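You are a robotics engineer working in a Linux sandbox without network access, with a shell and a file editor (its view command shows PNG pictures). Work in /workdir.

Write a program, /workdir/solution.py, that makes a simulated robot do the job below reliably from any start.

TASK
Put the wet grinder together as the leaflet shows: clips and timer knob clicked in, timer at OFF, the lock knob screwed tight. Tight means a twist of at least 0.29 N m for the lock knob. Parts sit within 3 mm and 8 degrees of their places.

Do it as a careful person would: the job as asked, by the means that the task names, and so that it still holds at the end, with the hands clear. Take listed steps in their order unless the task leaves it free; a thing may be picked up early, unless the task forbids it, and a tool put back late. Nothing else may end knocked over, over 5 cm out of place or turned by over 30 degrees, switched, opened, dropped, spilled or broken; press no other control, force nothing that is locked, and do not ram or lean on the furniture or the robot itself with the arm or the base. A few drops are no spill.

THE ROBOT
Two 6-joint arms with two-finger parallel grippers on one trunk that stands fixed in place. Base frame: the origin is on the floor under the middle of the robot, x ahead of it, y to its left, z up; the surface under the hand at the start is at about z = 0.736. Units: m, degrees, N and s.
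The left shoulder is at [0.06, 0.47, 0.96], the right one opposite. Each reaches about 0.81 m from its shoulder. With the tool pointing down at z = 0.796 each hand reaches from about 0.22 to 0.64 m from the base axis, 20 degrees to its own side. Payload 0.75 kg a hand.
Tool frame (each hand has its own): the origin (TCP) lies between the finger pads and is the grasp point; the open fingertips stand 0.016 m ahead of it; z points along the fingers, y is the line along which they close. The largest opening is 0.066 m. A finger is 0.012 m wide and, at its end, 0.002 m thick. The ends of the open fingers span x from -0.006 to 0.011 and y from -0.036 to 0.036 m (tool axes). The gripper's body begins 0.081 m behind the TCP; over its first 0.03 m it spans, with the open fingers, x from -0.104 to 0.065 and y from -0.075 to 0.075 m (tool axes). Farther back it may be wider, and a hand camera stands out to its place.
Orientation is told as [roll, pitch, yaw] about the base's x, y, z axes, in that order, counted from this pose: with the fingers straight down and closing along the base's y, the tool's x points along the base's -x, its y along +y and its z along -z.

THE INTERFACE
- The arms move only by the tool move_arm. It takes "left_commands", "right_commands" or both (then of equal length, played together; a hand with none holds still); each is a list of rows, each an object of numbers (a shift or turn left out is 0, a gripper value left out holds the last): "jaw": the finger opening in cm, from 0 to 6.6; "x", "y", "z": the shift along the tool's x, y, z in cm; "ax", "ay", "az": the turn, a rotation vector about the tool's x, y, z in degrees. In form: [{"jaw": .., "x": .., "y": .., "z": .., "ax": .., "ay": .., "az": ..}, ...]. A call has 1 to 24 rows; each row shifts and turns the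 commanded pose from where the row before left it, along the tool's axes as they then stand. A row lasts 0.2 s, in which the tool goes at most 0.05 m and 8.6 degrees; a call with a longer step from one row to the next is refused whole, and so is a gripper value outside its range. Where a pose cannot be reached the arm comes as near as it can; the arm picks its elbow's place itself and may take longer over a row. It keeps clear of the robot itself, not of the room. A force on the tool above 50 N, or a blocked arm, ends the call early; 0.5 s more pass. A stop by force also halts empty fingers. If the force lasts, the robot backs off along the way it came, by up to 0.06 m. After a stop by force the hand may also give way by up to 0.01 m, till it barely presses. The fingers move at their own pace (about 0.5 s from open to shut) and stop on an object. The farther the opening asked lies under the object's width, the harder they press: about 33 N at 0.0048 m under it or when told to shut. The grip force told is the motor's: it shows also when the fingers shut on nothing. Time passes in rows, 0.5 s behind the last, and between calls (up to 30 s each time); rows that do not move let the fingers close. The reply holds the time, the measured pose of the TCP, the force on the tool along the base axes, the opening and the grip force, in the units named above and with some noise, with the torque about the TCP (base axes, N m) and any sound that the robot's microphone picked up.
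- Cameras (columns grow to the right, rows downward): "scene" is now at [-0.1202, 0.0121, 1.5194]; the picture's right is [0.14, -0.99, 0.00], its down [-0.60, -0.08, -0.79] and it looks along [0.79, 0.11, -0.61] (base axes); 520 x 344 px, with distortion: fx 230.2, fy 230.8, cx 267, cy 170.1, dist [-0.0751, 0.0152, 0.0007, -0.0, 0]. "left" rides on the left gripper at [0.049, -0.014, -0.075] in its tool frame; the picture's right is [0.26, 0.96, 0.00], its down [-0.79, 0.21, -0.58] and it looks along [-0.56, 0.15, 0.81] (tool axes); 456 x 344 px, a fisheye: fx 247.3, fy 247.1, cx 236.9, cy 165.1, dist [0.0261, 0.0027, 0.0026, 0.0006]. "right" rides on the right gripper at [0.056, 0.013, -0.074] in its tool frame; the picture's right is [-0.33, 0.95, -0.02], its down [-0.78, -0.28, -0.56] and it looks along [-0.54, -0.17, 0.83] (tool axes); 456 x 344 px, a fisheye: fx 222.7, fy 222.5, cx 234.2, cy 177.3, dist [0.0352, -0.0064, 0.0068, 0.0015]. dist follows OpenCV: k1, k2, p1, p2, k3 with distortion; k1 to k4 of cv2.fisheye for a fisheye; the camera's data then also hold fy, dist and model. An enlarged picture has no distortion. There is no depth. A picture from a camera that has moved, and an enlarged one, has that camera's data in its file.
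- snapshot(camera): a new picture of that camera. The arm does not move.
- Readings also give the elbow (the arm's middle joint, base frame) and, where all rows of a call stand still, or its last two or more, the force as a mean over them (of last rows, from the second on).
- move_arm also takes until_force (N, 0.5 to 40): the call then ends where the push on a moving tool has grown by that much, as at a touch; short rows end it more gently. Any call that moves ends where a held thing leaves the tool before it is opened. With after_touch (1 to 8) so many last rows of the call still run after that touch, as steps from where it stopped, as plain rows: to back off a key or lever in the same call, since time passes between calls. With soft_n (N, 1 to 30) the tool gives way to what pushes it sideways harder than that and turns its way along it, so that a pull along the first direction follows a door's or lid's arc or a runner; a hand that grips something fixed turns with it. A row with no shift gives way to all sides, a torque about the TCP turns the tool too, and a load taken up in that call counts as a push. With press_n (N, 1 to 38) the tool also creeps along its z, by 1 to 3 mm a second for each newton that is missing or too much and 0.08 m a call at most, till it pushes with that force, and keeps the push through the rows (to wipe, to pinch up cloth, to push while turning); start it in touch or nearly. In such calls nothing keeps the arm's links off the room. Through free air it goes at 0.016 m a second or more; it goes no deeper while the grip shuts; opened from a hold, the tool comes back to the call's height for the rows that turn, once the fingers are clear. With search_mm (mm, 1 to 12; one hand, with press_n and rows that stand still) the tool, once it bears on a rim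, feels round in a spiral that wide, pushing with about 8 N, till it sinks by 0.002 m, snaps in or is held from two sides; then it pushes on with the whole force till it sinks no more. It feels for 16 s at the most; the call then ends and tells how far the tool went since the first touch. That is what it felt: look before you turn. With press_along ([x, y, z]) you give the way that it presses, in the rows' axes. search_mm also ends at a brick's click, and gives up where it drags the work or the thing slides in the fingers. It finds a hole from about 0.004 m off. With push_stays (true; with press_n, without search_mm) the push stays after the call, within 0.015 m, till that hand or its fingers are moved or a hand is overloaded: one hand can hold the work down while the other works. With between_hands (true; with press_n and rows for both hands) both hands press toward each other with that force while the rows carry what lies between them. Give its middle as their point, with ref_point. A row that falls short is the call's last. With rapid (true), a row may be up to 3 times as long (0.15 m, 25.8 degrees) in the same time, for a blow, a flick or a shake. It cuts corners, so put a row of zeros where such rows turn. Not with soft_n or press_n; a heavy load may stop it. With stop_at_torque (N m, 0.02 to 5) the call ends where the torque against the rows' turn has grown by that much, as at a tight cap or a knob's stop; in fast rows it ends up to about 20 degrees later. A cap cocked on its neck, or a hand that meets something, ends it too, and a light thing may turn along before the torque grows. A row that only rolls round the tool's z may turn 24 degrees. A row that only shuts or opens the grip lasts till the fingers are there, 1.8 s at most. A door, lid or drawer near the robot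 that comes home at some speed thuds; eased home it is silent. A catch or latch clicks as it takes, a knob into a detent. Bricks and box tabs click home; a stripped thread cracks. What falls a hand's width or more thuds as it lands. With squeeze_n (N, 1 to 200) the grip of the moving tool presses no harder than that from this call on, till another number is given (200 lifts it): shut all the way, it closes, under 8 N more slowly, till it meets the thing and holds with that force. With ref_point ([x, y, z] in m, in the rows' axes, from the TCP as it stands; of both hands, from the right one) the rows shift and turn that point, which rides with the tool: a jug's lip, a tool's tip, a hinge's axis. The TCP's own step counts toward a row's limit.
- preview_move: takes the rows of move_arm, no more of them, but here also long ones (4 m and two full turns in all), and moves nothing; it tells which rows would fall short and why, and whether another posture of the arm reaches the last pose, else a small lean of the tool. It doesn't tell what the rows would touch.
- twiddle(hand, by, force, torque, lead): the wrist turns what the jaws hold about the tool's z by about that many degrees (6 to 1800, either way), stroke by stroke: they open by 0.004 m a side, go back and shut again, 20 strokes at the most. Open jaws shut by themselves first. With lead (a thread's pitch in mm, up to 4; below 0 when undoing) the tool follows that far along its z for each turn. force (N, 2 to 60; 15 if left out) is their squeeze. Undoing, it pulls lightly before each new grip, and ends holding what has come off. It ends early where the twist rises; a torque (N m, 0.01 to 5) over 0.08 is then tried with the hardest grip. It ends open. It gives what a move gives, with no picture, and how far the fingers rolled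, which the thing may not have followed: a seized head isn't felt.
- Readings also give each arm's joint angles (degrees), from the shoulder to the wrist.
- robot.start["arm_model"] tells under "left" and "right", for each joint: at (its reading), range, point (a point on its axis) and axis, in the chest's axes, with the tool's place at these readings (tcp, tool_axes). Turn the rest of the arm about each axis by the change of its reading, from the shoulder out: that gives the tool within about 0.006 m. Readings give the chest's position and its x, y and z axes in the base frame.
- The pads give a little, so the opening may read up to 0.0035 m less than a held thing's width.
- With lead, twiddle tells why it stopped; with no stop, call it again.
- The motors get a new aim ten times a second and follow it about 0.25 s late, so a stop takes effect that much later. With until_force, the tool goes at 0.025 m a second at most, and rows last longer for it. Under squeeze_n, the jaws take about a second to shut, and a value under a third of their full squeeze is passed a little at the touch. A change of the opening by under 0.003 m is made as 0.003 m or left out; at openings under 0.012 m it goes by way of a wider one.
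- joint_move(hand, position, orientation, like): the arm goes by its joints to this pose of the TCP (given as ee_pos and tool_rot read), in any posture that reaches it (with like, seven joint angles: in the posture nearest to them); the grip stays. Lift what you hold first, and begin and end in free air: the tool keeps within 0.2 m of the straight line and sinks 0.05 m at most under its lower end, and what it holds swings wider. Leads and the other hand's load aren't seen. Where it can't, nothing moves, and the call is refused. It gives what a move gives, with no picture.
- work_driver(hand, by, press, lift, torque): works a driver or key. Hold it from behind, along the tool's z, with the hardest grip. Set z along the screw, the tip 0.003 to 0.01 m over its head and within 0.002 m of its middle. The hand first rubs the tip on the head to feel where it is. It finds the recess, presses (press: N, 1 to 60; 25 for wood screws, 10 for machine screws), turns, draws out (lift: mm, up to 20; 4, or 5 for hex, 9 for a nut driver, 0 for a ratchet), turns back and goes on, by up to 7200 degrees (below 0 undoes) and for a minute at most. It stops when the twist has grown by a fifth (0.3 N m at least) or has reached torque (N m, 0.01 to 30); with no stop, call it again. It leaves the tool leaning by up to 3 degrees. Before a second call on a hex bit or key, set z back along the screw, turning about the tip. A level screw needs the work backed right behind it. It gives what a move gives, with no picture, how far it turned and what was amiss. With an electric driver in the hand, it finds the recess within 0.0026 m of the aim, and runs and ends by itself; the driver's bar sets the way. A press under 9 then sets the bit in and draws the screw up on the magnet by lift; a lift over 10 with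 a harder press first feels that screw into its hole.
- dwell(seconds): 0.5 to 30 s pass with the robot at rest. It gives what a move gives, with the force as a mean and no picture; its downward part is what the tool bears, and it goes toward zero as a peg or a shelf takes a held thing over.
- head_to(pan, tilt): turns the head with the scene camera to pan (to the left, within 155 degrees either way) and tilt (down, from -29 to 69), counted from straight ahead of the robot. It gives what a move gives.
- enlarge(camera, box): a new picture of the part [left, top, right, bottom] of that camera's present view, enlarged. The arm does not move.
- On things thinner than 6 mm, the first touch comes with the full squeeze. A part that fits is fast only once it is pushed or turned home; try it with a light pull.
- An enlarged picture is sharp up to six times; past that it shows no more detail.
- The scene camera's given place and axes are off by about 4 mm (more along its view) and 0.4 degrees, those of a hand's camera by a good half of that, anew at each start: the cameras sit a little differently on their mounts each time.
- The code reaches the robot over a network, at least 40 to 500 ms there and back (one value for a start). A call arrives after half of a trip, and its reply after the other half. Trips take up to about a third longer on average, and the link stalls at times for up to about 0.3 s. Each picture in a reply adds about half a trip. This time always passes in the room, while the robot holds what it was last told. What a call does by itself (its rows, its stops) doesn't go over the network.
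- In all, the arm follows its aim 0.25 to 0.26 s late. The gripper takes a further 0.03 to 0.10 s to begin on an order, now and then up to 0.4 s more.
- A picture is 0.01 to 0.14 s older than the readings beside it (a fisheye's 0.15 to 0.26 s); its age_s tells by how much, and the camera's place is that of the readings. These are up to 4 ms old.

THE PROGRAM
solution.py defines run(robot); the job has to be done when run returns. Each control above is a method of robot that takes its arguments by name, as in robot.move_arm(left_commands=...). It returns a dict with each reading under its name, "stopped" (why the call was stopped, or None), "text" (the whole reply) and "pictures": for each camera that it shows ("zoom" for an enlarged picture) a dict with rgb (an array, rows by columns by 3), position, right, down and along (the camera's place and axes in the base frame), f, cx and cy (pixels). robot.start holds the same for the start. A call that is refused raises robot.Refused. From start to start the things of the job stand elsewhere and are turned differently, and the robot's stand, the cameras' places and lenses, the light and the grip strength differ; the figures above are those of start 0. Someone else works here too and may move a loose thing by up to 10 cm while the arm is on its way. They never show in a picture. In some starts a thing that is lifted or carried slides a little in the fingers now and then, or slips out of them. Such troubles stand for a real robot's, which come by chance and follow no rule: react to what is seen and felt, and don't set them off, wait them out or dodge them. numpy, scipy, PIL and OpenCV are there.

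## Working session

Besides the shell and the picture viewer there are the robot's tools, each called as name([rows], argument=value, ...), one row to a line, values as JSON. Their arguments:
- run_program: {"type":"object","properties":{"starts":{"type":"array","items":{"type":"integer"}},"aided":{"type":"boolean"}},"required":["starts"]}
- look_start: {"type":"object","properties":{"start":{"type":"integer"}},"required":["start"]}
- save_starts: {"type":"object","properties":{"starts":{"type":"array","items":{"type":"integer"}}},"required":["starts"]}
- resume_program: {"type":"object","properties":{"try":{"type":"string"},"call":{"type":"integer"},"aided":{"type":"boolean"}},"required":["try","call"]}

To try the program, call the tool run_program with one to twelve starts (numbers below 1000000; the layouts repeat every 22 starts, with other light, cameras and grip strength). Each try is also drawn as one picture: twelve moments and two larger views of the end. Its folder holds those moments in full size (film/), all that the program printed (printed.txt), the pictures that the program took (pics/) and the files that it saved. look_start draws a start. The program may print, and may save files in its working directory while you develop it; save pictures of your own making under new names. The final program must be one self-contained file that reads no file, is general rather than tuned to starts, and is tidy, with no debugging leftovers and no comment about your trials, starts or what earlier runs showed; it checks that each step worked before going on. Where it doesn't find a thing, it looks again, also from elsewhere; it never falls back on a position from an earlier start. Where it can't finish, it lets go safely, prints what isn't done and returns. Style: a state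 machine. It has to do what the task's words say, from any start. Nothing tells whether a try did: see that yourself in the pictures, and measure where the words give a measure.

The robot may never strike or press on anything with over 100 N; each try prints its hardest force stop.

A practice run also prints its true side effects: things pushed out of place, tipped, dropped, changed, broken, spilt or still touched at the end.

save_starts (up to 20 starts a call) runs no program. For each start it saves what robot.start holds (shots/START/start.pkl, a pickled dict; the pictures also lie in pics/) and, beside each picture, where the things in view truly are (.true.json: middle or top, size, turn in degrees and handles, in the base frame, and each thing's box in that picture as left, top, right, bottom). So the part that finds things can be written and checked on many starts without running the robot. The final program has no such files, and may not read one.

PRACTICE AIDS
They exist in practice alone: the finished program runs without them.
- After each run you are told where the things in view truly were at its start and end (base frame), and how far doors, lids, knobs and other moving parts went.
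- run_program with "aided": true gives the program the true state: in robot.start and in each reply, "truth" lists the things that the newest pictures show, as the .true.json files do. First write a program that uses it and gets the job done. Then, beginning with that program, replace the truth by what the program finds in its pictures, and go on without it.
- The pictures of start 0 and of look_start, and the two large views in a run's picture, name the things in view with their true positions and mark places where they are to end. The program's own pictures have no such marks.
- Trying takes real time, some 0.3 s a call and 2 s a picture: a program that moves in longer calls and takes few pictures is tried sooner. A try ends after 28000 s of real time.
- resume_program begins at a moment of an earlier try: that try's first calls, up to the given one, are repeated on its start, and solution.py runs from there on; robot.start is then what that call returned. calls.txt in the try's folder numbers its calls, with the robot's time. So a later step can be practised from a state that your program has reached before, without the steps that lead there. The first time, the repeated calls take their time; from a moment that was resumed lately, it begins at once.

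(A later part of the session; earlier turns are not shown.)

```bash
cd /workdir && cat src/40*.py
```

```text
# ---------------------------------------------------------------- the arms

class Trouble(Exception):
    """A step did not work."""


UPPER_ARM = np.array([0.05955, 0, 0.3])
FOREARM, WRIST = 0.3, 0.1997
LOWEST = np.array([-150, -100, 26, -165, 11, -170]) * DEG  # the wrist stays bent: straight, it may flip
HIGHEST = np.array([150, 68, 150, 165, 122, 170]) * DEG
STIFFNESS = 4.6 / DEG  # N m per radian, in every joint
GENTLE = np.array([1.2, 0.65, 1.0, 3.0, 2.0, 3.0]) * DEG  # the joints' steps per row under a heavy load
HEAVY = 0.6  # kg
FINGERS_DOWN = np.diag([-1.0, 1.0, -1.0])


def tool_pose(p, heading, tilt):
    return pose(p, rot_z(heading) @ rot_y(np.pi - tilt))


def forward(q):
    """The tool's pose from the shoulder, and the twists that the joints give it."""
    waist = rot_z(q[0])
    elbow = waist @ rot_y(q[1]) @ UPPER_ARM
    forearm = waist @ rot_y(q[1] + q[2]) @ rot_z(q[3])
    wrist = elbow + FOREARM * forearm[:, 2]
    R = forearm @ rot_y(q[4]) @ rot_z(q[5])
    p = wrist + WRIST * R[:, 2]
    axes = np.array([UP, waist[:, 1], waist[:, 1], forearm[:, 2], forearm[:, 1], R[:, 2]])
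    pivots = np.array([0 * p, 0 * p, elbow, wrist, wrist, wrist])
    return pose(p, R), np.vstack([np.cross(axes, p - pivots).T, axes.T])


def backward(T):
    """Joint angles for any number of tool poses from the shoulder."""
    x, y, z = np.moveaxis(T[..., :3, 3] - WRIST * T[..., :3, 2], -1, 0)
    upper, kink = np.linalg.norm(UPPER_ARM), np.arctan2(UPPER_ARM[0], UPPER_ARM[2])
    bend = np.arccos(np.clip((x * x + y * y + z * z - upper ** 2 - FOREARM ** 2) / (2 * upper * FOREARM), -1, 1))
    q1, q3 = np.arctan2(y, x), bend + kink
    q2 = np.arctan2(np.hypot(x, y), z) - np.arctan2(FOREARM * np.sin(bend), upper + FOREARM * np.cos(bend)) - kink
    c1, s1, c3, s3 = (f(a)[..., None] for a in (q1, q2 + q3) for f in (np.cos, np.sin))
    out, side, up = c1 * T[..., 0, :] + s1 * T[..., 1, :], c1 * T[..., 1, :] - s1 * T[..., 0, :], T[..., 2, :]
    under, along = c3 * out - s3 * up, s3 * out + c3 * up
    q4, q6 = np.arctan2(side[..., 2], under[..., 2]), np.arctan2(along[..., 1], -along[..., 0])
    return np.stack([q1, q2, q3, q4, np.arccos(np.clip(along[..., 2], -1, 1)), q6], -1)


def leeway(q):
    """How far the nearest joint is from the end of its range."""
    return np.minimum(q - LOWEST, HIGHEST - q).min(-1)


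def sag(q, way):
    """How far the soft joints come to rest from their aim after moving the given way."""
    weight = 6.1 * np.sin(q[1] + 11.2 * DEG) + 3.7 * np.sin(q[1] + q[2]) + 0.2
    friction = np.array([0.1, 0.7 + 0.06 * weight, 0.5, 0.15, 0.25, 0.15])
    return (np.array([0, 0.22 * weight - 0.95, 0.45, 0, 0.35, 0]) - way * friction) * DEG


def eased(count):
    """Shares of a way for so many rows, slower at both ends."""
    pace = np.minimum(np.minimum(np.arange(count), np.arange(count)[::-1]) + 1, 2.5)
    return np.cumsum(pace) / pace.sum()


class Links(Frame):
    """The arm from shoulder to tool. Its unknowns are the joints' offsets and their give under load."""
    size = 9

    def __init__(self, parent):
        super().__init__(parent=parent)
        self.errors = np.zeros(self.size)
        self.read(np.zeros(6), 0.0)

    @staticmethod
    def bending(q, load):
        """What each unknown adds to the joint angles."""
        levers = -forward(q)[1][2]
        torque = 9.8 * load * levers + [0, 14, 11, 0, 3.5, 0] * levers - [0, 6, 4, 0, 0, 0]
        return np.c_[np.eye(6), np.diag(torque)[:, [1, 2, 4]]]

    def read(self, q, load):
        self.q, self.effect = q, self.bending(q, load)
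        self.nudge(0)

    def basis(self):
        return self.twists

    def nudge(self, change):
        self.errors = self.errors + change
        self.T, twists = forward(self.q + self.effect @ self.errors)
        self.twists = twists @ self.effect


class Arm:
    """One arm: where its hand truly is, and moves that allow for its soft joints."""

    def __init__(self, robot, side, belief):
        self.robot, self.side, self.belief = robot, side, belief
        self.sign = 1 if side == "left" else -1
        self.root = pose((0.06, self.sign * 0.47, 0.96))
        self.shoulder, self.tool, self.hand, self.grip, self.camera = (Frame() for _ in range(5))
        self.links = Links(self.shoulder)
        mount = inverse(self.told_pose(robot.start)) @ camera_pose(robot.start["pictures"][side])
        belief.put(self.shoulder, None, self.root, spread(2.5, 0.2))
        belief.loosen(self.links, np.array([1.0, 1.0, 1.0, 2.0, 2.0, 2.0, 0.1, 0.1, 0.4]) * DEG)
        belief.put(self.tool, self.links, np.eye(4), spread(1.5, (0.7, 0.7, 2.0)))
        belief.put(self.hand, self.tool, np.eye(4), spread(0.5, 0.12))
        belief.put(self.grip, self.hand, pose(FINGERTIP), spread(0, 0))
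        belief.put(self.camera, self.hand, mount, spread(2.3, 0.23))
        self.fingers = [Body(FINGERS[s], parent=self.hand) for s in (-1, 1)]
        self.palm = Body(palm_shape(mount[:3, 3]), parent=self.hand)
        self.held = None
        self.snapped = False  # whether the last sound of a push fit was that of going home
        self.aim = None  # the pose that the robot was last told, while that is known exactly
        self.bias = np.zeros((3, 6))  # what the joints sag beyond the rule, by their way: none, up, down
        self.take(robot.start)

    # readings

    def told_pose(self, reply):
        R = Rotation.from_euler("xyz", reply[self.side + "_tool_rot"], degrees=True).as_matrix()
        return pose(reply[self.side + "_ee_pos"], R @ FINGERS_DOWN)

    @property
    def load(self):
        return self.held.mass if self.held else 0.0

    def take(self, reply):
        q = np.radians(reply[self.side + "_joint angles"])[[0, 1, 3, 4, 5, 6]]
        q[[0, 3, 5]] *= -self.sign
        T, twists = forward(q)
        scaled = twists / spread(1, 1)[:, None]
        miss = difference(self.told_pose(reply), self.root @ T) / spread(1, 1)
        self.q = q + np.linalg.solve(scaled.T @ scaled + np.eye(6) / DEG ** 2, scaled.T @ miss)
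        keep = np.exp(-np.abs(self.q - self.links.q).max() / (15 * DEG))
        self.links.read(self.q, self.load)
        self.hand.T = nudged(np.eye(4), keep * difference(self.hand.T, np.eye(4)))
        self.belief.loosen(self.hand, spread(0.6, 0.15) * (1 + self.load) * np.sqrt(1 - keep ** 2), keep)
        self.reply, self.width = reply, reply[self.side + "_gripper_width"]
        self.force, self.torque = np.array(reply[self.side + "_contact_force"]), np.array(reply[self.side + "_moment"])
        for finger, s in zip(self.fingers, (-1, 1)):
            finger.T = pose((0, s * self.width / 2, 0))

    def joints(self, poses):
        """The joint readings at which the hand truly has these poses."""
        T = inverse(self.shoulder.T) @ poses @ inverse(self.tool.T @ self.hand.T)
        q = backward(T)
        return q - (self.links.bending(q, self.load) if q.ndim == 1 else self.links.effect) @ self.links.errors

    def pose_at(self, q):
        return self.shoulder.T @ forward(q + self.links.effect @ self.links.errors)[0] @ self.tool.T @ self.hand.T

    def leaning(self, point, angle):
        """The turn about a point that leans a hand toward the shoulder."""
        return about(point, rotation(angle * unit(np.cross(point - self.root[:3, 3], UP))))

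    def leaned(self, T, elbow=LOWEST[2]):
        """The pose, leaned about the fingertips as far as the arm's length demands."""
        lean = self.leaning(apply(T, FINGERTIP), 0.5 * DEG)
        for _ in range(60):
            if self.joints(T)[2] > elbow:
                break
            T = lean @ T
        return T

    # commands

    def jump(self, q):
        """Goes to a posture by a move that tells the robot its aim anew."""
        aim = self.root @ forward(q)[0]
        angles = Rotation.from_matrix(aim[:3, :3] @ FINGERS_DOWN).as_euler("xyz", degrees=True)
        like = np.degrees(np.insert(q * [-self.sign, 1, 1, -self.sign, 1, -self.sign], 2, 0))
        self.take(self.robot.joint_move(hand=self.side, position=aim[:3, 3].tolist(), orientation=angles.tolist(),
                                        like=like.tolist()))
        self.aim = aim
        self.check_stop()

    def check_stop(self):
        if self.reply["stopped"] or "out of reach" in self.reply["text"]:
            self.aim = None
            raise Trouble(f"the {self.side} arm was stopped: {self.reply['stopped'] or 'out of reach'}")

    def rows_to(self, aim, least):
        twist = difference(aim, self.aim)
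        count = int(max(np.linalg.norm(twist[:3]) / 0.049, np.linalg.norm(twist[3:]) / (8.5 * DEG), least)) + 1
        rows = []
        for _ in range(count):
            step = self.aim[:3, :3].T @ twist.reshape(2, 3).T / count
            rows.append(dict(zip(("x", "y", "z", "ax", "ay", "az"), np.r_[step[:, 0] * 100, step[:, 1] / DEG].tolist())))
            self.aim = nudged(self.aim, twist / count)
        return rows

    def send(self, rows, **how):
        for first in range(0, len(rows), 24):
            self.take(self.robot.move_arm(**{self.side + "_commands": rows[first:first + 24]}, **how))
            for sound in re.findall(r"\b(snap|pop)\b", self.reply["text"].partition("heard")[2]):
                self.snapped = sound == "snap"
            self.check_stop()

    def aim_for(self, q, way, force=0.0):
        torque = forward(q)[1][:3].T @ (force + 9.8 * self.load * UP)
        return q - sag(q, way) - self.bias[way, range(6)] + (torque + 0.16 * way * np.abs(torque)) / STIFFNESS

    def follow(self, postures, force=0.0, jaw=None, jaw_row=0, free=True, gentle=False, **how):
        """Goes through joint postures, one for each row, pushing with a force on top of carrying the load.

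        Where the way was free, the miss at its end corrects later moves.
        """
        rows, last, way = [], self.q, np.zeros(6, int)
        if self.aim is None:
            self.jump(self.aim_for(last, way))
        for q, push in zip(postures, np.broadcast_to(force, (len(postures), 3))):
            moving = np.abs(q - last) > np.array([0.03, 0.08, 0.08, 0.15, 0.1, 0.2]) * DEG
            least = np.abs((q - last) / GENTLE).max() * (gentle or self.load > HEAVY)
            way, last = np.where(moving, np.sign(q - last).astype(int), way), np.where(moving, q, last)
            rows += self.rows_to(self.root @ forward(self.aim_for(q, way, push))[0], least)
        if jaw is not None:
            rows[jaw_row]["jaw"] = float(np.clip(jaw * 100, 0, 6.6))
        self.send(rows, **how)
        if free:
            miss = np.clip(self.q - postures[-1], -0.6 * DEG, 0.6 * DEG)
            self.bias += 0.25 * miss * np.where(np.array([0, 1, -1])[:, None] == way, 1, 0.4)

    def line(self, goal, step):
        """Postures along the straight way of the hand to a pose."""
        twist = difference(goal, self.hand.world)
        count = int(max(np.linalg.norm(twist[:3]) / step, np.linalg.norm(twist[3:]) / (6 * DEG)) + 1.9)
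        return np.array([self.joints(nudged(self.hand.world, share * twist)) for share in eased(count)])

    def slide(self, goal, step=12 * MM, **how):
        self.trace(self.line(goal, step), **how)

    def trace(self, postures, **how):
        if leeway(postures).min() < -3 * DEG or np.abs(np.diff(np.vstack([self.q, postures]), axis=0)).max() > 1.5:
            raise Trouble(f"the {self.side} arm does not reach that far")
        self.follow(postures, **how)

    def push(self, goal, force, step, **how):
        """Moves in touch with something; a stop by force only ends the move."""
        postures = self.line(goal, step) if np.shape(goal) == (4, 4) else goal
        try:
            self.trace(postures, force=force, free=False, **how)
        except Trouble as trouble:
            note(str(trouble)[:80])
            if self.aim is not None:
                raise

    def relax(self, **how):
        self.follow(np.array([self.q] * 2), free=False, **how)

    def set_jaw(self, width, **how):
        self.send([{"jaw": float(np.clip(width * 100, 0, 6.6))}], **how)

    def cloud(self, width):
        """Points on the hand at an opening, and the room that each needs."""
        points = np.vstack([FINGERS[s].cloud(5 * MM) + [0, s * width / 2, 0] for s in (-1, 1)]
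                           + [self.palm.shape.cloud(11 * MM)])
        return points, MM + 0.1 * (FINGERTIP[2] - points[:, 2])
```

```bash
cd /workdir && cat src/50*.py
```

```text
# ---------------------------------------------------------------- finding things

CELL = 4 * MM
GRID = np.stack(np.meshgrid(np.arange(0.18, 0.92, CELL), np.arange(-0.64, 0.64, CELL), 0.0, indexing="ij"), -1)[:, :, 0]
CUBE = np.array([(x, y, z) for x in (-1, 1) for y in (-1, 1) for z in (-1, 1)])


class Palette:
    """Sorts colours by their log ratios of red and of blue to green."""
    NAMES = ("wood", "table", "grey", "yellow", "red", "blue", "green")

    def __init__(self):
        self.centres = np.array([(0.23, -0.45), (-0.16, -0.16), (0.03, -0.08), (0.27, -1.15), (0.85, -0.25),
                                 (-0.42, 0.38), (-0.46, -0.55)])
        self.widths = np.array([(0.07, 0.1), (0.06, 0.08), (0.06, 0.08), (0.1, 0.3), (0.25, 0.3), (0.2, 0.2), (0.15, 0.15)])
        self.wood_light = 165.0

    def classify(self, rgb):
        tone = np.log(rgb + 5)
        hue = tone[..., [0, 2]] - tone[..., 1:2]
        odds = np.exp(-0.5 * (((hue[..., None, :] - self.centres) / self.widths) ** 2).sum(-1)) / self.widths.prod(1)
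        return hue, odds / (odds.sum(-1, keepdims=True) + 1e-9)

    def adapt(self, rgb):
        """Takes on the light and the colour cast of a picture of the table."""
        rgb = rgb[rgb.max(-1) > 70]
        for _ in range(3):
            hue, shares = self.classify(rgb)
            for k in range(3):
                self.centres[k] = np.average(hue, axis=0, weights=shares[:, k] + 1e-9)
        self.wood_light = np.average(rgb.max(-1), weights=shares[:, 0] + 1e-9)

    def share(self, colour, rgb):
        shares = self.classify(rgb)[1]
        low, high = {"dark": (-1, 0.55), "grey": (0.2, 1.1), "white": (0.62, 9)}.get(colour, (None, None))
        if low is None:
            return shares[..., self.NAMES.index(colour)]
        light = rgb.max(-1) / self.wood_light
        return shares[..., 2] * np.clip(0.5 + 4 * np.minimum(light - low, high - light), 0, 1)


class Eye:
    """A camera that takes whole and enlarged pictures."""

    def __init__(self, robot, name, camera):
        self.robot, self.name, self.camera = robot, name, camera
        self.lens = View(robot.start["pictures"][name], camera)

    def whole(self):
        return View(self.robot.snapshot(camera=self.name)["pictures"][self.name], self.camera)

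    def zoom(self, points):
        uv = self.lens.project(points)
        low = np.clip(uv.min(0), 0, self.lens.size - 30)
        high = np.clip(uv.max(0), low + 30, self.lens.size)
        reply = self.robot.enlarge(camera=self.name, box=np.r_[low, high].tolist())
        return View(reply["pictures"]["zoom"], self.camera)

    def close_up(self, point, radius):
        return self.zoom(point + radius * (CUBE * [1, 1, 0]) @ self.camera.world[:3, :3].T)


class Scene:
    """Where the table, the boards and the parts are."""

    def __init__(self, robot, belief, arms):
        self.robot, self.belief, self.arms = robot, belief, arms
        self.parts = [Part(kind) for kind in catalogue() for _ in range(max(1, len(kind.seats)))]
        self.base, self.drum, self.cradle = (self.named(name)[0] for name in ("base", "drum", "cradle"))
        self.table = Body(Shape(box(100, 1200, -900, 900, -200, 0, drawn=False)))
        belief.put(self.table, None, pose((0, 0, 0.74)), spread((0, 0, 8), 0))
        self.deck = Body(DECK)
        self.boards = []
        self.front = None  # the table's near edge, as a line that gives x for y
        self.palette = Palette()
        self.head = Eye(robot, "scene", Frame())
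        self.eyes = {arm: Eye(robot, arm.side, arm.camera) for arm in arms}

    def named(self, name):
        return [part for part in self.parts if part.name == name]

    def known(self, *without):
        return [part for part in self.parts if part.found and part not in without]

    def screens(self):
        """All that can stand in the way of a look."""
        return self.known() + [body for arm in self.arms for body in arm.fingers]

    def obstacles(self, *without):
        return self.known(*without) + self.boards + [self.table, self.deck]

    def supports(self, part):
        """What the part can lie on, from the table up, each with its height."""
        tops = [(self.table, 0)] + [(board, BOARD) for board in self.boards]
        tops += [(body, top) for body, top in ((self.base, BASE_TOP), (self.drum, DRUM_FLOOR)) if body in self.known(part)]
        return [(body, body.point(top * MM * UP)[2]) for body, top in tops]

    def ground(self, points, part=None):
        """The points let down onto what is under them."""
        points = np.array(points, float)
        for body, height in self.supports(part):
            points[body.distance(points * [1, 1, 0] + (height - 4 * MM) * UP, 5 * MM) < 3 * MM, 2] = height
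        return points

    def grounded(self, part, T, eye):
        """A pose moved along the line of sight onto the highest support that is then under it."""
        middle, bottom = apply(T, part.shape.middle), apply(T, part.cloud())[:, 2].min()
        for _, height in self.supports(part)[::-1]:
            shift = (middle - eye) * (height - bottom) / (middle - eye)[2]
            if abs(self.ground([middle + shift], part)[0, 2] - height) < MM:
                break
        return shifted(T, shift)

    # the table and the boards

    def overview(self):
        return self.head.zoom(GRID[[0, -1]][:, [0, 160, -1]].reshape(-1, 3) + (self.table.at[2] + 0.02) * UP)

    def survey(self):
        self.robot.head_to(pan=0, tilt=47)
        told = camera_pose(self.robot.snapshot(camera="scene")["pictures"]["scene"])
        self.belief.put(self.head.camera, None, told, spread(5, 0.4))
        wide = self.overview()
        self.palette.adapt(sample(wide.rgb, wide.project(self.ground(GRID[30:140, 40:-40]))))
        self.map_table(wide)
        self.search(self.head, wide)
        self.map_table(wide)

    def map_table(self, view):
        level = GRID + self.table.at[2] * UP
        rgb = sample(view.rgb, view.project(level))
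        green = self.palette.share("table", rgb) > 0.5
        green &= rgb[..., 1] > 0.62 * np.median(rgb[green, 1])
        green = cv2.morphologyEx(green.astype(np.uint8), cv2.MORPH_OPEN, np.ones((2, 7)))
        self.table_area = cv2.fillConvexPoly(0 * green, cv2.convexHull(cv2.findNonZero(green)), 1) > 0
        y, x = GRID[0, 60:-60, 1], GRID[self.table_area.argmax(0)[60:-60], 0, 0]
        self.front = np.polyfit(y, x, 1)

        wood = self.palette.share("wood", sample(view.rgb, view.project(level + BOARD * MM * UP))) > 0.5
        wood = cv2.morphologyEx((wood & self.table_area).astype(np.uint8), cv2.MORPH_OPEN, np.ones((3, 3)))
        self.boards = []
        for side in (-1, 1):
            cells = GRID[(wood > 0) & (side * (GRID[..., 1] - self.corridor(wood)) > 0)]
            if len(cells) > 300:
                corners = cv2.boxPoints(cv2.minAreaRect(np.float32(cells[:, :2] / MM)))
                shape = Shape(Block([(x, y, z) for x, y in corners for z in (0, BOARD)], drawn=False))
                self.boards.append(Body(shape, parent=self.table))

    @staticmethod
    def corridor(wood):
        """The y that parts the wood into a left and a right board."""
        y, split = GRID[wood > 0, 1], 0.0
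        for _ in range(5):
            if y.min() < split < y.max():
                split = (np.percentile(y[y < split], 90) + np.percentile(y[y > split], 10)) / 2
        return split

    # parts

    def unexplained(self, part, view):
        """The ground's cells, and those in front of which is something unknown and not much larger than the part."""
        ground = self.ground(GRID, part) + 3 * MM * UP
        rgb = sample(view.rgb, view.project(ground))
        strange = self.palette.share("wood", rgb) + self.palette.share("table", rgb) < 0.7
        strange[strange] = view.unhidden(ground[strange], self.screens())
        if part.shape.reach < 0.12:
            large = cv2.blur(np.float32(strange & (ground[..., 2] < self.table.at[2] + 0.02)), (20, 20)) > 0.85
            strange &= cv2.dilate(np.uint8(large), np.ones((23, 23))) == 0
        return ground, strange & self.table_area

    def candidates(self, part, view):
        """Spots of the ground, best first, over which a patch has the part's colour and size."""
        ground, strange = self.unexplained(part, view)
        share = self.palette.share(part.kind.colour, sample(view.rgb, view.project(ground))) * strange
        width = np.sqrt(part.shape.half[0] * part.shape.half[1]) / CELL
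        patch = cv2.GaussianBlur(share, (0, 0), 0.6 * width) - 0.8 * cv2.GaussianBlur(share, (0, 0), 1.5 * width)
        peaks = (patch == cv2.dilate(patch, np.ones((5, 5)))) & (patch > max(0.03, 0.2 * patch.max()))
        spots = ground[peaks][np.argsort(-patch[peaks])[:5]] - 3 * MM * UP
        sight = view.camera.at - spots
        return spots + sight * [1, 1, 0] / sight[:, 2:] * min(part.shape.half.min(), BASE_TOP * MM)

    def guesses(self, part, view, spot):
        """Poses near a spot, best first, in which the part's outline meets edges."""
        pixel, reach, scored = view.pixel_size(spot), part.shape.reach, []
        blur = float(np.clip(round(0.03 * reach / pixel), 1, 5))
        for rest in part.kind.rests:
            for yaw in np.arange(0, part.kind.period(rest), 6 if reach > 0.08 else 12):
                part.T = part.resting(spot, rot_z(yaw * DEG) @ rest)
                _, uv, normals = view.outline(part, self.known(), 2 * blur + 1)
                if len(uv) > 10:
                    shift, score = view.best_shift(uv, normals, int((8 * MM + 0.4 * reach) / pixel), blur)
                    moved = view.project(part.middle + np.diag([MM, MM, 0]))
                    by = np.linalg.solve((moved[:2] - moved[2]).T / MM, shift)
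                    scored.append((score, shifted(part.T, np.r_[by, 0])))
        best = []
        for score, T in sorted(scored, key=lambda entry: -entry[0]):
            if all(np.linalg.norm(difference(T, other)[3:]) > 40 * DEG for other in best):
                best.append(T)
        return [self.grounded(part, T, view.camera.at) for T in best[:3]]

    def try_pose(self, part, view, T):
        """Fits the part from a pose on the ground; gives how well edges and colour bear it out."""
        around = self.ground(apply(T, part.shape.middle) + 6 * MM * CUBE, part)[:, 2]
        rise = 6 if np.ptp(around) > MM else 1.5 if part.name == "stone" else 0.4
        self.belief.put(part, self.table, inverse(self.table.T) @ T, spread((20, 20, rise), (0.3, 0.3, 15)))
        match, = self.belief.fit([(view, part)], self.screens(), (9, 6, 4, 3, 2)[2 * (part.shape.reach < 0.08):])
        fitting = min(self.tinted(part, view), self.apart(part, view)) / 0.4
        return match.score * match.count / (match.count + 4) * min(1.0, fitting)

    def tinted(self, part, view):
        """The share of the part that shows in its colour."""
        shares = self.palette.share(part.kind.colour, view.colours(part, self.screens()))
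        return shares.sum() / (len(shares) + 1)

    def apart(self, part, view):
        """The share of the ground around a part that shows bare, as it does not around a picture of the part."""
        ring = self.ground(part.middle + (part.shape.reach + 4 * MM) * Round.spokes(1, 0.15), part)
        ring = ring[view.unhidden(ring + MM * UP, self.screens() + [part])]
        rgb = sample(view.rgb, view.project(ring))
        bare = self.palette.share("wood", rgb) + self.palette.share("table", rgb)
        return np.maximum(bare, ring[:, 2] > self.table.at[2] + 0.02).sum() / (len(ring) + 0.1)

    def trial(self, part, view, T):
        """The score and the pose that a fit from a pose would give."""
        memory = self.belief.remember()
        result = self.try_pose(part, view, T), view, part.world
        self.belief.recall(memory)
        return result

    @staticmethod
    def rivals(part, T):
        """Turned poses that are easily mistaken for a given one."""
        angles = [a for a in (-12, 12, 90, 180, 270) if abs(a) < part.kind.period(np.eye(3))]
        pivots = [apply(T, part.shape.middle), T[:3, 3]][:1 + (np.linalg.norm(part.shape.middle[:2]) > MM)]
        return [about(pivot, rot_z(a * DEG)) @ T for pivot in pivots for a in angles]

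    def search(self, eye, wide):
        """Looks for all the parts that are missing."""
        ground = self.ground(GRID[self.table_area][::3])
        self.palette = Palette()
        self.palette.adapt(sample(wide.rgb, wide.project(ground[wide.shows(wide.project(ground))])))
        views = []
        for part in sorted((p for p in self.parts if not p.found), key=lambda p: -p.shape.reach):
            best, reach = (0, None, None), part.shape.reach
            for spot in self.candidates(part, wide):
                middle = spot + part.shape.half[2] * UP
                radius = max(1.15 * reach, reach + 0.02, 0.15 * np.linalg.norm(middle - eye.camera.at))
                view = next((v for v, r in views if r < 1.4 * radius
                             and v.shows(v.project(middle), 1.1 * reach / v.pixel_size(middle))), None)
                if view is None:
                    view = eye.close_up(middle, radius) if eye is self.head else wide
                    views.append((view, radius))
                part.parent, part.scale = None, self.belief.scale
                best = max([best] + [self.trial(part, view, T) for T in self.guesses(part, view, spot)], key=lambda t: t[0])
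                if best[0] > 0.55:
                    break
            if best[0] > 0.3:
                score, view, T = max([best] + [self.trial(part, best[1], T) for T in self.rivals(part, best[2])], key=lambda t: t[0])
                if score > 0.44:
                    self.try_pose(part, view, self.grounded(part, T, view.camera.at))
                    self.read_mark(part, view)
                    part.found = True

    def read_mark(self, part, view):
        """Turns the timer knob round if its white mark shows on the other half of its fin."""
        if part.name == "timer knob":
            points = part.point([(s * x * MM, 0, 24.6 * MM) for s in (1, -1) for x in range(5, 12)])
            if view.unhidden(points, self.screens()).all() and unit(part.local(view.camera.at))[2] > 0.4:
                ahead, behind = sample(view.rgb, view.project(points))[:, 1].reshape(2, -1).mean(1)
                if behind > 1.25 * ahead:
                    part.T = part.T @ pose(R=rot_z(np.pi))

    # looking from a hand

    def calibrate_camera(self, arm):
        """Finds how the camera sits on its hand from where it shows the fingers."""
        view = self.eyes[arm].lens
        start = self.belief.sweep(view, arm.fingers, arm.fingers)
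        self.belief.fit([(view, finger) for finger in arm.fingers], arm.fingers, (6, 4, 3, 2, 1.5), start)

    def look(self, arm, lead=(), view=None):
        """Updates the belief from a picture of a hand's camera; gives the parts that are not where they were expected."""
        view = view or self.eyes[arm].whole()
        groups = [[part for part in lead if (part is arm.held) == held] for held in (False, True)]
        return self.amiss(view, self.belief.observe(view, self.known(), self.screens(), groups))

    def amiss(self, view, matches):
        built = [match for part, match in matches.items() if part.done]
        amiss = [self.base] * int(sum(match.count * (match.score - SEEN) for match in built) < -5)
        return amiss + [part for part, match in matches.items() if not part.done
                        and (match.score < SEEN or part.name == "clip" and self.tinted(part, view) < 0.42)]

    def check_base(self):
        """Looks whether the base has moved, and finds it again if it has."""
        view = self.head.close_up(self.base.middle, 0.3)
        built, memory, fits = [part for part in self.parts if part.done], self.belief.remember(), []
        for shift, turn in ((1, 0.5), (15, 4), (45, 10)):
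            self.belief.loosen(self.base, spread((shift, shift, 0), (0, 0, turn)))
            matches = self.belief.observe(view, built, self.screens(), [])
            fits.append((sum(match.count * match.score for match in matches.values()) - shift, self.belief.remember()))
            self.belief.recall(memory)
        self.belief.recall(max(fits, key=lambda fit: fit[0])[1])
```

```bash
cd /workdir && cat src/60*.py
```

```text
# ---------------------------------------------------------------- planning holds and ways

PICK_GAP, RELEASE_GAP = 14 * MM, 7 * MM  # how much wider than a part the fingers open
HOVER = 35 * MM


def distances(points, obstacles, limit):
    low, high = (f(points.reshape(-1, 3), axis=0) for f in (np.min, np.max))
    near = [body for body in obstacles
            if np.linalg.norm(body.middle - np.clip(body.middle, low, high)) < 1.1 * body.shape.reach + limit]
    return np.min([np.full(points.shape[:-1], limit)] + [body.distance(points, limit) for body in near], axis=0)


def strain(arm, poses, mass):
    """How awkward hand poses are for an arm; infinite where it does not reach them."""
    q = arm.joints(poses)
    _, _, elbow, roll, pitch, spin = np.moveaxis(np.abs(q) / DEG, -1, 0)
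    cost = (0.5 * (np.maximum(52 + 10 * mass - elbow, 0) / 20) ** 2 + mass * (np.maximum(56 - elbow, 0) / 10) ** 2
            + 0.2 * (roll / 70) ** 2 + 0.2 * (np.maximum(28 - pitch, 0) / 8) ** 2 + 0.25 * (spin / 140) ** 4)
    return np.where(leeway(q) > 1.5 * DEG, cost, np.inf)


def crowding(arm, T, opening, obstacles, most=5 * MM, least=0.6):
    """How tight it is around the hand in a pose; infinite where it would touch something."""
    points, need = arm.cloud(min(opening, WIDEST))
    shafts = [apply(inverse(T), body.point(SHAFT)) for body in obstacles if body.name == "base"]
    room = min([2] + [(arm.palm.shape.distance(shaft).min() - 3 * MM) / most for shaft in shafts])
    for some in (slice(None, None, 12), slice(None)):
        room = min(room, (distances(apply(T, points[some]), obstacles, 15 * MM) / np.minimum(need[some], most)).min())
        if room < least:
            return np.inf
    return 1.5 * (2 - room) ** 3


class Options:
    """The poses in which a hand can hold a part that stands somewhere, by hold and by like turn of the part.

    Each of the helps is a cost, a spin of the cradle and a motion that brings the hand where the arm reaches better.
    """
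    least = 0.6  # the share of the room needed around the hand below which an option is ruled out

    def __init__(self, arm, part, where, grips, widths, extra, rise, obstacles, helps=()):
        self.arm, self.widths, self.obstacles = arm, widths, obstacles
        self.poses = (where @ part.sized(part.kind.alike))[None] @ grips[:, None]
        slant = self.poses[..., 2, 1]
        self.cost = np.where((self.poses[..., 2, 2] < 0.05) & (np.abs(slant) < 0.6), extra[:, None] + (slant / 0.3) ** 2, np.inf)
        fair = np.isfinite(self.cost)
        helps = [(0, 0, np.eye(4)), *helps]
        costs = [cost + sum(strain(arm, pose(z * UP) @ motion @ self.poses[fair], part.mass) for z in (0, rise))
                 for cost, _, motion in helps]
        self.spins = np.zeros(fair.shape)
        self.spins[fair] = np.array([spin for _, spin, _ in helps])[np.argmin(costs, axis=0)]
        self.cost[fair] += np.min(costs, axis=0)
        self.checked = np.isinf(self.cost)

    def spin(self, hold):
        return self.spins[hold, self.cost[hold].argmin()]

    def best(self, hold=None):
        """The cost, the hold and the pose of the best option; the room is checked only as far as is needed."""
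        while True:
            h = self.cost.min(1).argmin() if hold is None else hold
            index = h, self.cost[h].argmin()
            if self.checked[index]:
                return self.cost[index], h, self.poses[index]
            self.cost[index] += crowding(self.arm, self.poses[index], self.widths[h], self.obstacles, least=self.least)
            self.checked[index] = True

    def favour(self, other, weight):
        """Prefers, for each hold, the poses in which the wrist stands as in the other's best."""
        best = other.poses[range(len(other.cost)), other.cost.argmin(1)]
        self.cost += weight * ((self.arm.joints(self.poses) - self.arm.joints(best[:, None]))[..., [3, 5]] ** 2).sum(-1)

    def by_hold(self):
        return np.array([self.best(h)[0] for h in range(len(self.cost))])


class Plan:
    """Which arm takes a part in which hold, where it sets it down on the way, and how far the cradle is spun for it."""

    def __init__(self, cost, arm, part, hold, hand, stopover=None, spin=0.0):
        self.cost, self.arm, self.part, self.stopover, self.spin = cost, arm, part, stopover, spin
        self.width = part.kind.holds[hold].width * part.scale
        self.seat, self.hand, self.grip = part.seat, hand, inverse(part.world) @ hand


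class Planner:
    def __init__(self, scene):
        self.scene = scene
        self.uneven = []  # places on the boards where nothing should be set down
        self.fouling = {}  # by arm and kind: how near the hand comes to the part itself in each hold

    def rise(self, part):
        """How high over its seat a part is free to move sideways."""
        bottom = apply(part.seat.world, part.cloud())[:, 2].min()
        rim = self.scene.drum.point(self.scene.drum.shape.top * UP)[2] if "cradle" in (part.name, part.kind.on) else 0
        return max(part.entry, rim - bottom) + 10 * MM

    def options(self, arm, part, where, gap, rise, extra, helps=()):
        grips = self.grips(part, part.kind.holds)
        widths = [hold.width * part.scale + gap for hold in part.kind.holds]
        if (arm, part.kind) not in self.fouling:
            self.fouling[arm, part.kind] = np.array([crowding(arm, part.world @ T, width - gap + PICK_GAP, [part], 2.5 * MM)
                                                     for T, width in zip(grips, widths)])
        return Options(arm, part, where, grips, widths, extra + self.fouling[arm, part.kind], rise,
                       self.scene.obstacles(part), helps)

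    @staticmethod
    def grips(part, holds):
        grips = part.sized([hold.T for hold in holds])
        grips[:, :3, 3] += (part.scale - 1) * grips[:, :3, :3] @ FINGERTIP
        return grips

    def spins(self, part):
        angles = np.arange(-180, 180, 15) * DEG if part.kind.on == "cradle" else []
        return [(1 + 0.5 * abs(angle), angle, about(self.scene.base.at, rot_z(angle))) for angle in angles]

    def plan(self, part):
        """The easiest way to bring a part to its seat."""
        arms, own = self.scene.arms, np.array([hold.cost for hold in part.kind.holds])
        take = {arm: self.options(arm, part, part.world, PICK_GAP, HOVER, 0 * own, [(3, 0, arm.leaning(part.at, 12 * DEG))])
                for arm in arms}
        seat, plans = {}, []
        for arm in arms:
            options = self.options(arm, part, part.seat.world, RELEASE_GAP, part.entry + 7 * MM, own, self.spins(part))
            seat[arm] = options.by_hold()
            take[arm].favour(options, 0.3 * part.mass)
            costs = take[arm].by_hold() + seat[arm]
            h = costs.argmin()
            plans.append(Plan(costs[h], arm, part, *take[arm].best(h)[1:], spin=options.spin(h)))
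        best, detour = min(plans, key=lambda plan: plan.cost), 5.0
        if best.cost > detour + min(costs.min() for costs in seat.values()):
            legs = []
            for extra, where in self.stopovers(part):
                down = [self.options(arm, part, where, RELEASE_GAP, HOVER, take[arm].cost.min(1) + extra + detour)
                        for arm in arms if np.isfinite(take[arm].cost).any()]
                up = [self.options(arm, part, where, PICK_GAP, HOVER, seat[arm]) for arm in arms if np.isfinite(seat[arm]).any()]
                legs += [(a.cost.min() + b.cost.min(), a, b, where) for a in down for b in up
                         if a.cost.min() + b.cost.min() < best.cost]
            for bound, down, up, where in sorted(legs, key=lambda leg: leg[0]):
                if bound > best.cost - 0.5:
                    break
                if down.cost.min() + up.best()[0] < best.cost and down.best()[0] + up.best()[0] < best.cost:
                    best = Plan(down.best()[0] + up.best()[0], down.arm, part, *take[down.arm].best(down.best()[1])[1:], where)
        return best

    def stopovers(self, part):
        """Free places on the boards and along the rim of the base where a part can lie for a new hold, with a cost."""
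        scene, base = self.scene, self.scene.base
        radius = np.linalg.norm(part.shape.half[:2])
        top = base.shape.solids[0].corners
        middle, half = (top.max(0) + top.min(0)) / 2, np.ptp(top, axis=0) / 2 - radius - 6 * MM
        rim = [middle + half * (x, y, 0) for s in (-1, 1) for t in np.linspace(-0.85, 0.85, 7) for x, y in ((s, t), (t, s))]
        spots = scene.ground(np.vstack([base.point(rim), GRID[::8, ::8].reshape(-1, 3)]), part)
        around = scene.ground(spots[:, None] + (radius + 4 * MM) * Round.spokes(1, 0.7), part)
        free = distances(spots + 8 * MM * UP, scene.known(part, base), 0.1) > radius + 8 * MM
        free &= (np.ptp(around[..., 2], axis=1) < MM) & (spots[:, 2] > scene.table.at[2] + MM)
        for point in self.uneven + [base.at]:
            free &= np.linalg.norm((spots - point)[:, :2], axis=1) > radius + 0.06
        far = np.max([np.linalg.norm((spots - arm.root[:3, 3])[:, :2], axis=1) for arm in scene.arms], axis=0)
        on_base = np.arange(len(spots)) < len(rim)
        chosen = np.flatnonzero(free)[np.argsort((far - on_base)[free])][:(free & on_base).sum() + 16]
        rest = part.kind.rests[1 if part.name == "clip" else 0]
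        return [(1.0 * (on_base[k] and part.name == "stone"), part.resting(spots[k], rot_z(yaw * DEG) @ rest))
                for k in chosen for yaw in np.arange(0, part.kind.period(rest), 20)]

    def placing(self, arm, part, where, rise):
        """The best pose of the hand for setting down the part as it now holds it."""
        options = Options(arm, part, where, arm.hand.seen_from(part)[None], [arm.width + RELEASE_GAP], np.zeros(1), rise,
                          self.scene.obstacles(part))
        options.least = -0.5
        cost, _, T = options.best()
        if np.isinf(cost):
            raise Trouble(f"the {part.name} cannot be set down as it lies in the hand")
        return T

    def pressing(self, part, busy):
        """The plan for pressing on a part with the shut fingertips."""
        presses, plans = CLIP_PRESSES if part.name == "clip" else KNOB_PRESSES, []
        for arm in self.scene.arms:
            extra = np.array([press.cost for press in presses]) + 0.5 * (arm is not busy)
            helps = [(0.4 * cost, spin, motion) for cost, spin, motion in self.spins(part)]
            options = Options(arm, part, part.world, self.grips(part, presses), 0 * extra, extra, 10 * MM,
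                              self.scene.obstacles(part), helps)
            cost, h, T = options.best()
            plans.append(Plan(cost, arm, part, 0, T, spin=options.spin(h)))
        return self.cheapest(plans, f"no hand can press the {part.name}")

    @staticmethod
    def cheapest(plans, complaint):
        best = min(plans, key=lambda plan: plan.cost)
        if np.isinf(best.cost):
            raise Trouble(complaint)
        return best

    # turning things on the shaft

    @staticmethod
    def arc(arm, T, hub, angle):
        """How a hand that holds something as in T best turns it about the vertical: a cost, where it starts, how far it gets."""
        step = np.copysign(5 * DEG, angle)
        ring = np.array([about(hub, rot_z(k * step)) for k in range(144)]) @ T
        costs = strain(arm, ring, 0)
        costs[1:][np.abs(np.diff(arm.joints(ring), axis=0)).max(1) > 15 * DEG] = np.inf
        for count in range(min(int(angle / step) + 1, 60), 0, -1):
            worst = np.lib.stride_tricks.sliding_window_view(costs, count + 1).max(1)
            if worst.min() < 0.75:
                return worst.min(), ring[worst.argmin()], step * min(angle / step, count)
        return np.inf, T, 0.0

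    def stroke(self, part, angle, busy):
        """The plan for taking a part that sits on the shaft so as to turn it by as much of an angle as can be."""
        plans = []
        for arm in self.scene.arms:
            options = self.options(arm, part, part.world, PICK_GAP, 0, np.array([hold.cost for hold in part.kind.holds]))
            for h in np.unique(options.poses[:, 0, 2, 0].round(1), return_index=True)[1]:
                cost, T, spin = self.arc(arm, options.poses[h, 0], part.at, angle)
                cost += part.kind.holds[h].cost + 0.5 * (arm is not busy) + 2 * abs(angle) / max(abs(spin), DEG)
                cost += crowding(arm, T, options.widths[h], self.scene.obstacles()) + strain(arm, shifted(T, HOVER * UP), 0)
                plans.append(Plan(cost, arm, part, h, T, spin=spin))
        return self.cheapest(plans, f"no hand can turn the {part.name}")

    # ways through free air

    @staticmethod
    def ladder(arm, q, ceiling):
        """Postures that raise the hand step by step, drawing it in where the arm does not reach."""
        rungs, T = [q], arm.pose_at(q)
        while T[2, 3] < ceiling:
            T = arm.leaned(shifted(T, 15 * MM * UP))
            for _ in range(12):
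                q = arm.joints(T)
                if q[4] >= min(18 * DEG, rungs[0][4]) and abs(q[3] - rungs[-1][3]) < 15 * DEG:
                    break
                T = pose(T[:3, 3], arm.pose_at(np.r_[q[:3], rungs[-1][3:]])[:3, :3])
            if leeway(q) < -2 * DEG:
                break
            rungs.append(q)
        return np.array(rungs)

    @staticmethod
    def paced(corners, pace):
        """Postures, one for each row, along a line of postures."""
        corners = np.vstack([np.linspace(a, b, int(np.abs(b - a).max() / 0.1) + 2)[:-1]
                             for a, b in zip(corners, corners[1:])] + [corners[-1:]])
        poses = [forward(q)[0] for q in corners]
        steps = np.array([difference(b, a) for a, b in zip(poses, poses[1:])])
        rows = np.max([np.linalg.norm(steps[:, :3], axis=1) / 0.042, np.linalg.norm(steps[:, 3:], axis=1) / (7.8 * DEG),
                       np.abs(np.diff(corners, axis=0)).max(1) / (14 * DEG)], axis=0) / pace
        way = np.r_[0, np.cumsum(rows + 1e-6)]
        return np.array([np.interp(eased(int(way[-1]) + 3) * way[-1], way, joint) for joint in corners.T]).T

    def route(self, arm, goal):
        """Postures that lead the hand, with what it holds, over everything to a pose."""
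        points, obstacles = arm.cloud(WIDEST if arm.held is None else arm.width)[0][::3], self.scene.obstacles(arm.held)
        if arm.held:
            points = np.vstack([points, apply(arm.held.seen_from(arm.hand), arm.held.cloud())])
        if leeway(arm.joints(goal)) < -2 * DEG:
            raise Trouble(f"the {arm.side} arm does not reach that far")
        ladders = [self.ladder(arm, q, self.scene.table.at[2] + 0.36) for q in (arm.q, arm.joints(goal))]
        heights = [np.array([arm.pose_at(q)[2, 3] for q in ladder]) for ladder in ladders]
        best = (-np.inf, 0, 0)
        for level in np.arange(min(h[0] for h in heights), max(h[-1] for h in heights) + 0.02, 0.02):
            i, j = (min((h < level).sum(), len(h) - 1) for h in heights)
            a, b = ladders[0][i], ladders[1][j]
            room = min(distances(apply(arm.pose_at(q), points), obstacles, 20 * MM).min()
                       for q in np.linspace(a, b, int(np.abs((b - a) * [3, 3, 2, 1, 1, 0.5]).max() / 0.1) + 2))
            best = max(best, (room - 0.01 * level, i, j))
            if room >= min(16 * MM, 0.1 * np.abs(b - a).max()):
                break
        _, i, j = best
        if arm.load < HEAVY:
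            return self.paced(np.vstack([ladders[0][:i + 1], ladders[1][j::-1]]), 0.6 if arm.load > 0.2 else 1.0)
        way = self.paced(np.vstack([ladders[0][:i + 1], self.stair(ladders[0][i], ladders[1][j], ladders[1][0])]), 0.5)
        return np.array([self.levelled(arm, q, goal) for q in way])

    @staticmethod
    def stair(start, above, goal):
        """A way outward that first raises the forearm and then lowers the whole arm, which strains it least."""
        foot = start + (above - start) * np.clip((start[2] - 70 * DEG) / max(start[2] - above[2], DEG), 0, 1)
        top = goal.copy()
        top[1:3] = np.minimum(foot, goal)[1:3] - 0.6 * DEG
        top[4] += (goal - top).sum()
        return foot, top, goal

    @staticmethod
    def levelled(arm, q, goal):
        """The posture with the wrist set so that the hand leans as much as at its goal and a load stays level."""
        T = arm.pose_at(q)
        upright = rotation(np.cross(T[:3, :3] @ goal[2, :3], UP))
        return np.r_[q[:3], arm.joints(about(apply(T, -WRIST * UP), upright) @ T)[3:]]
```

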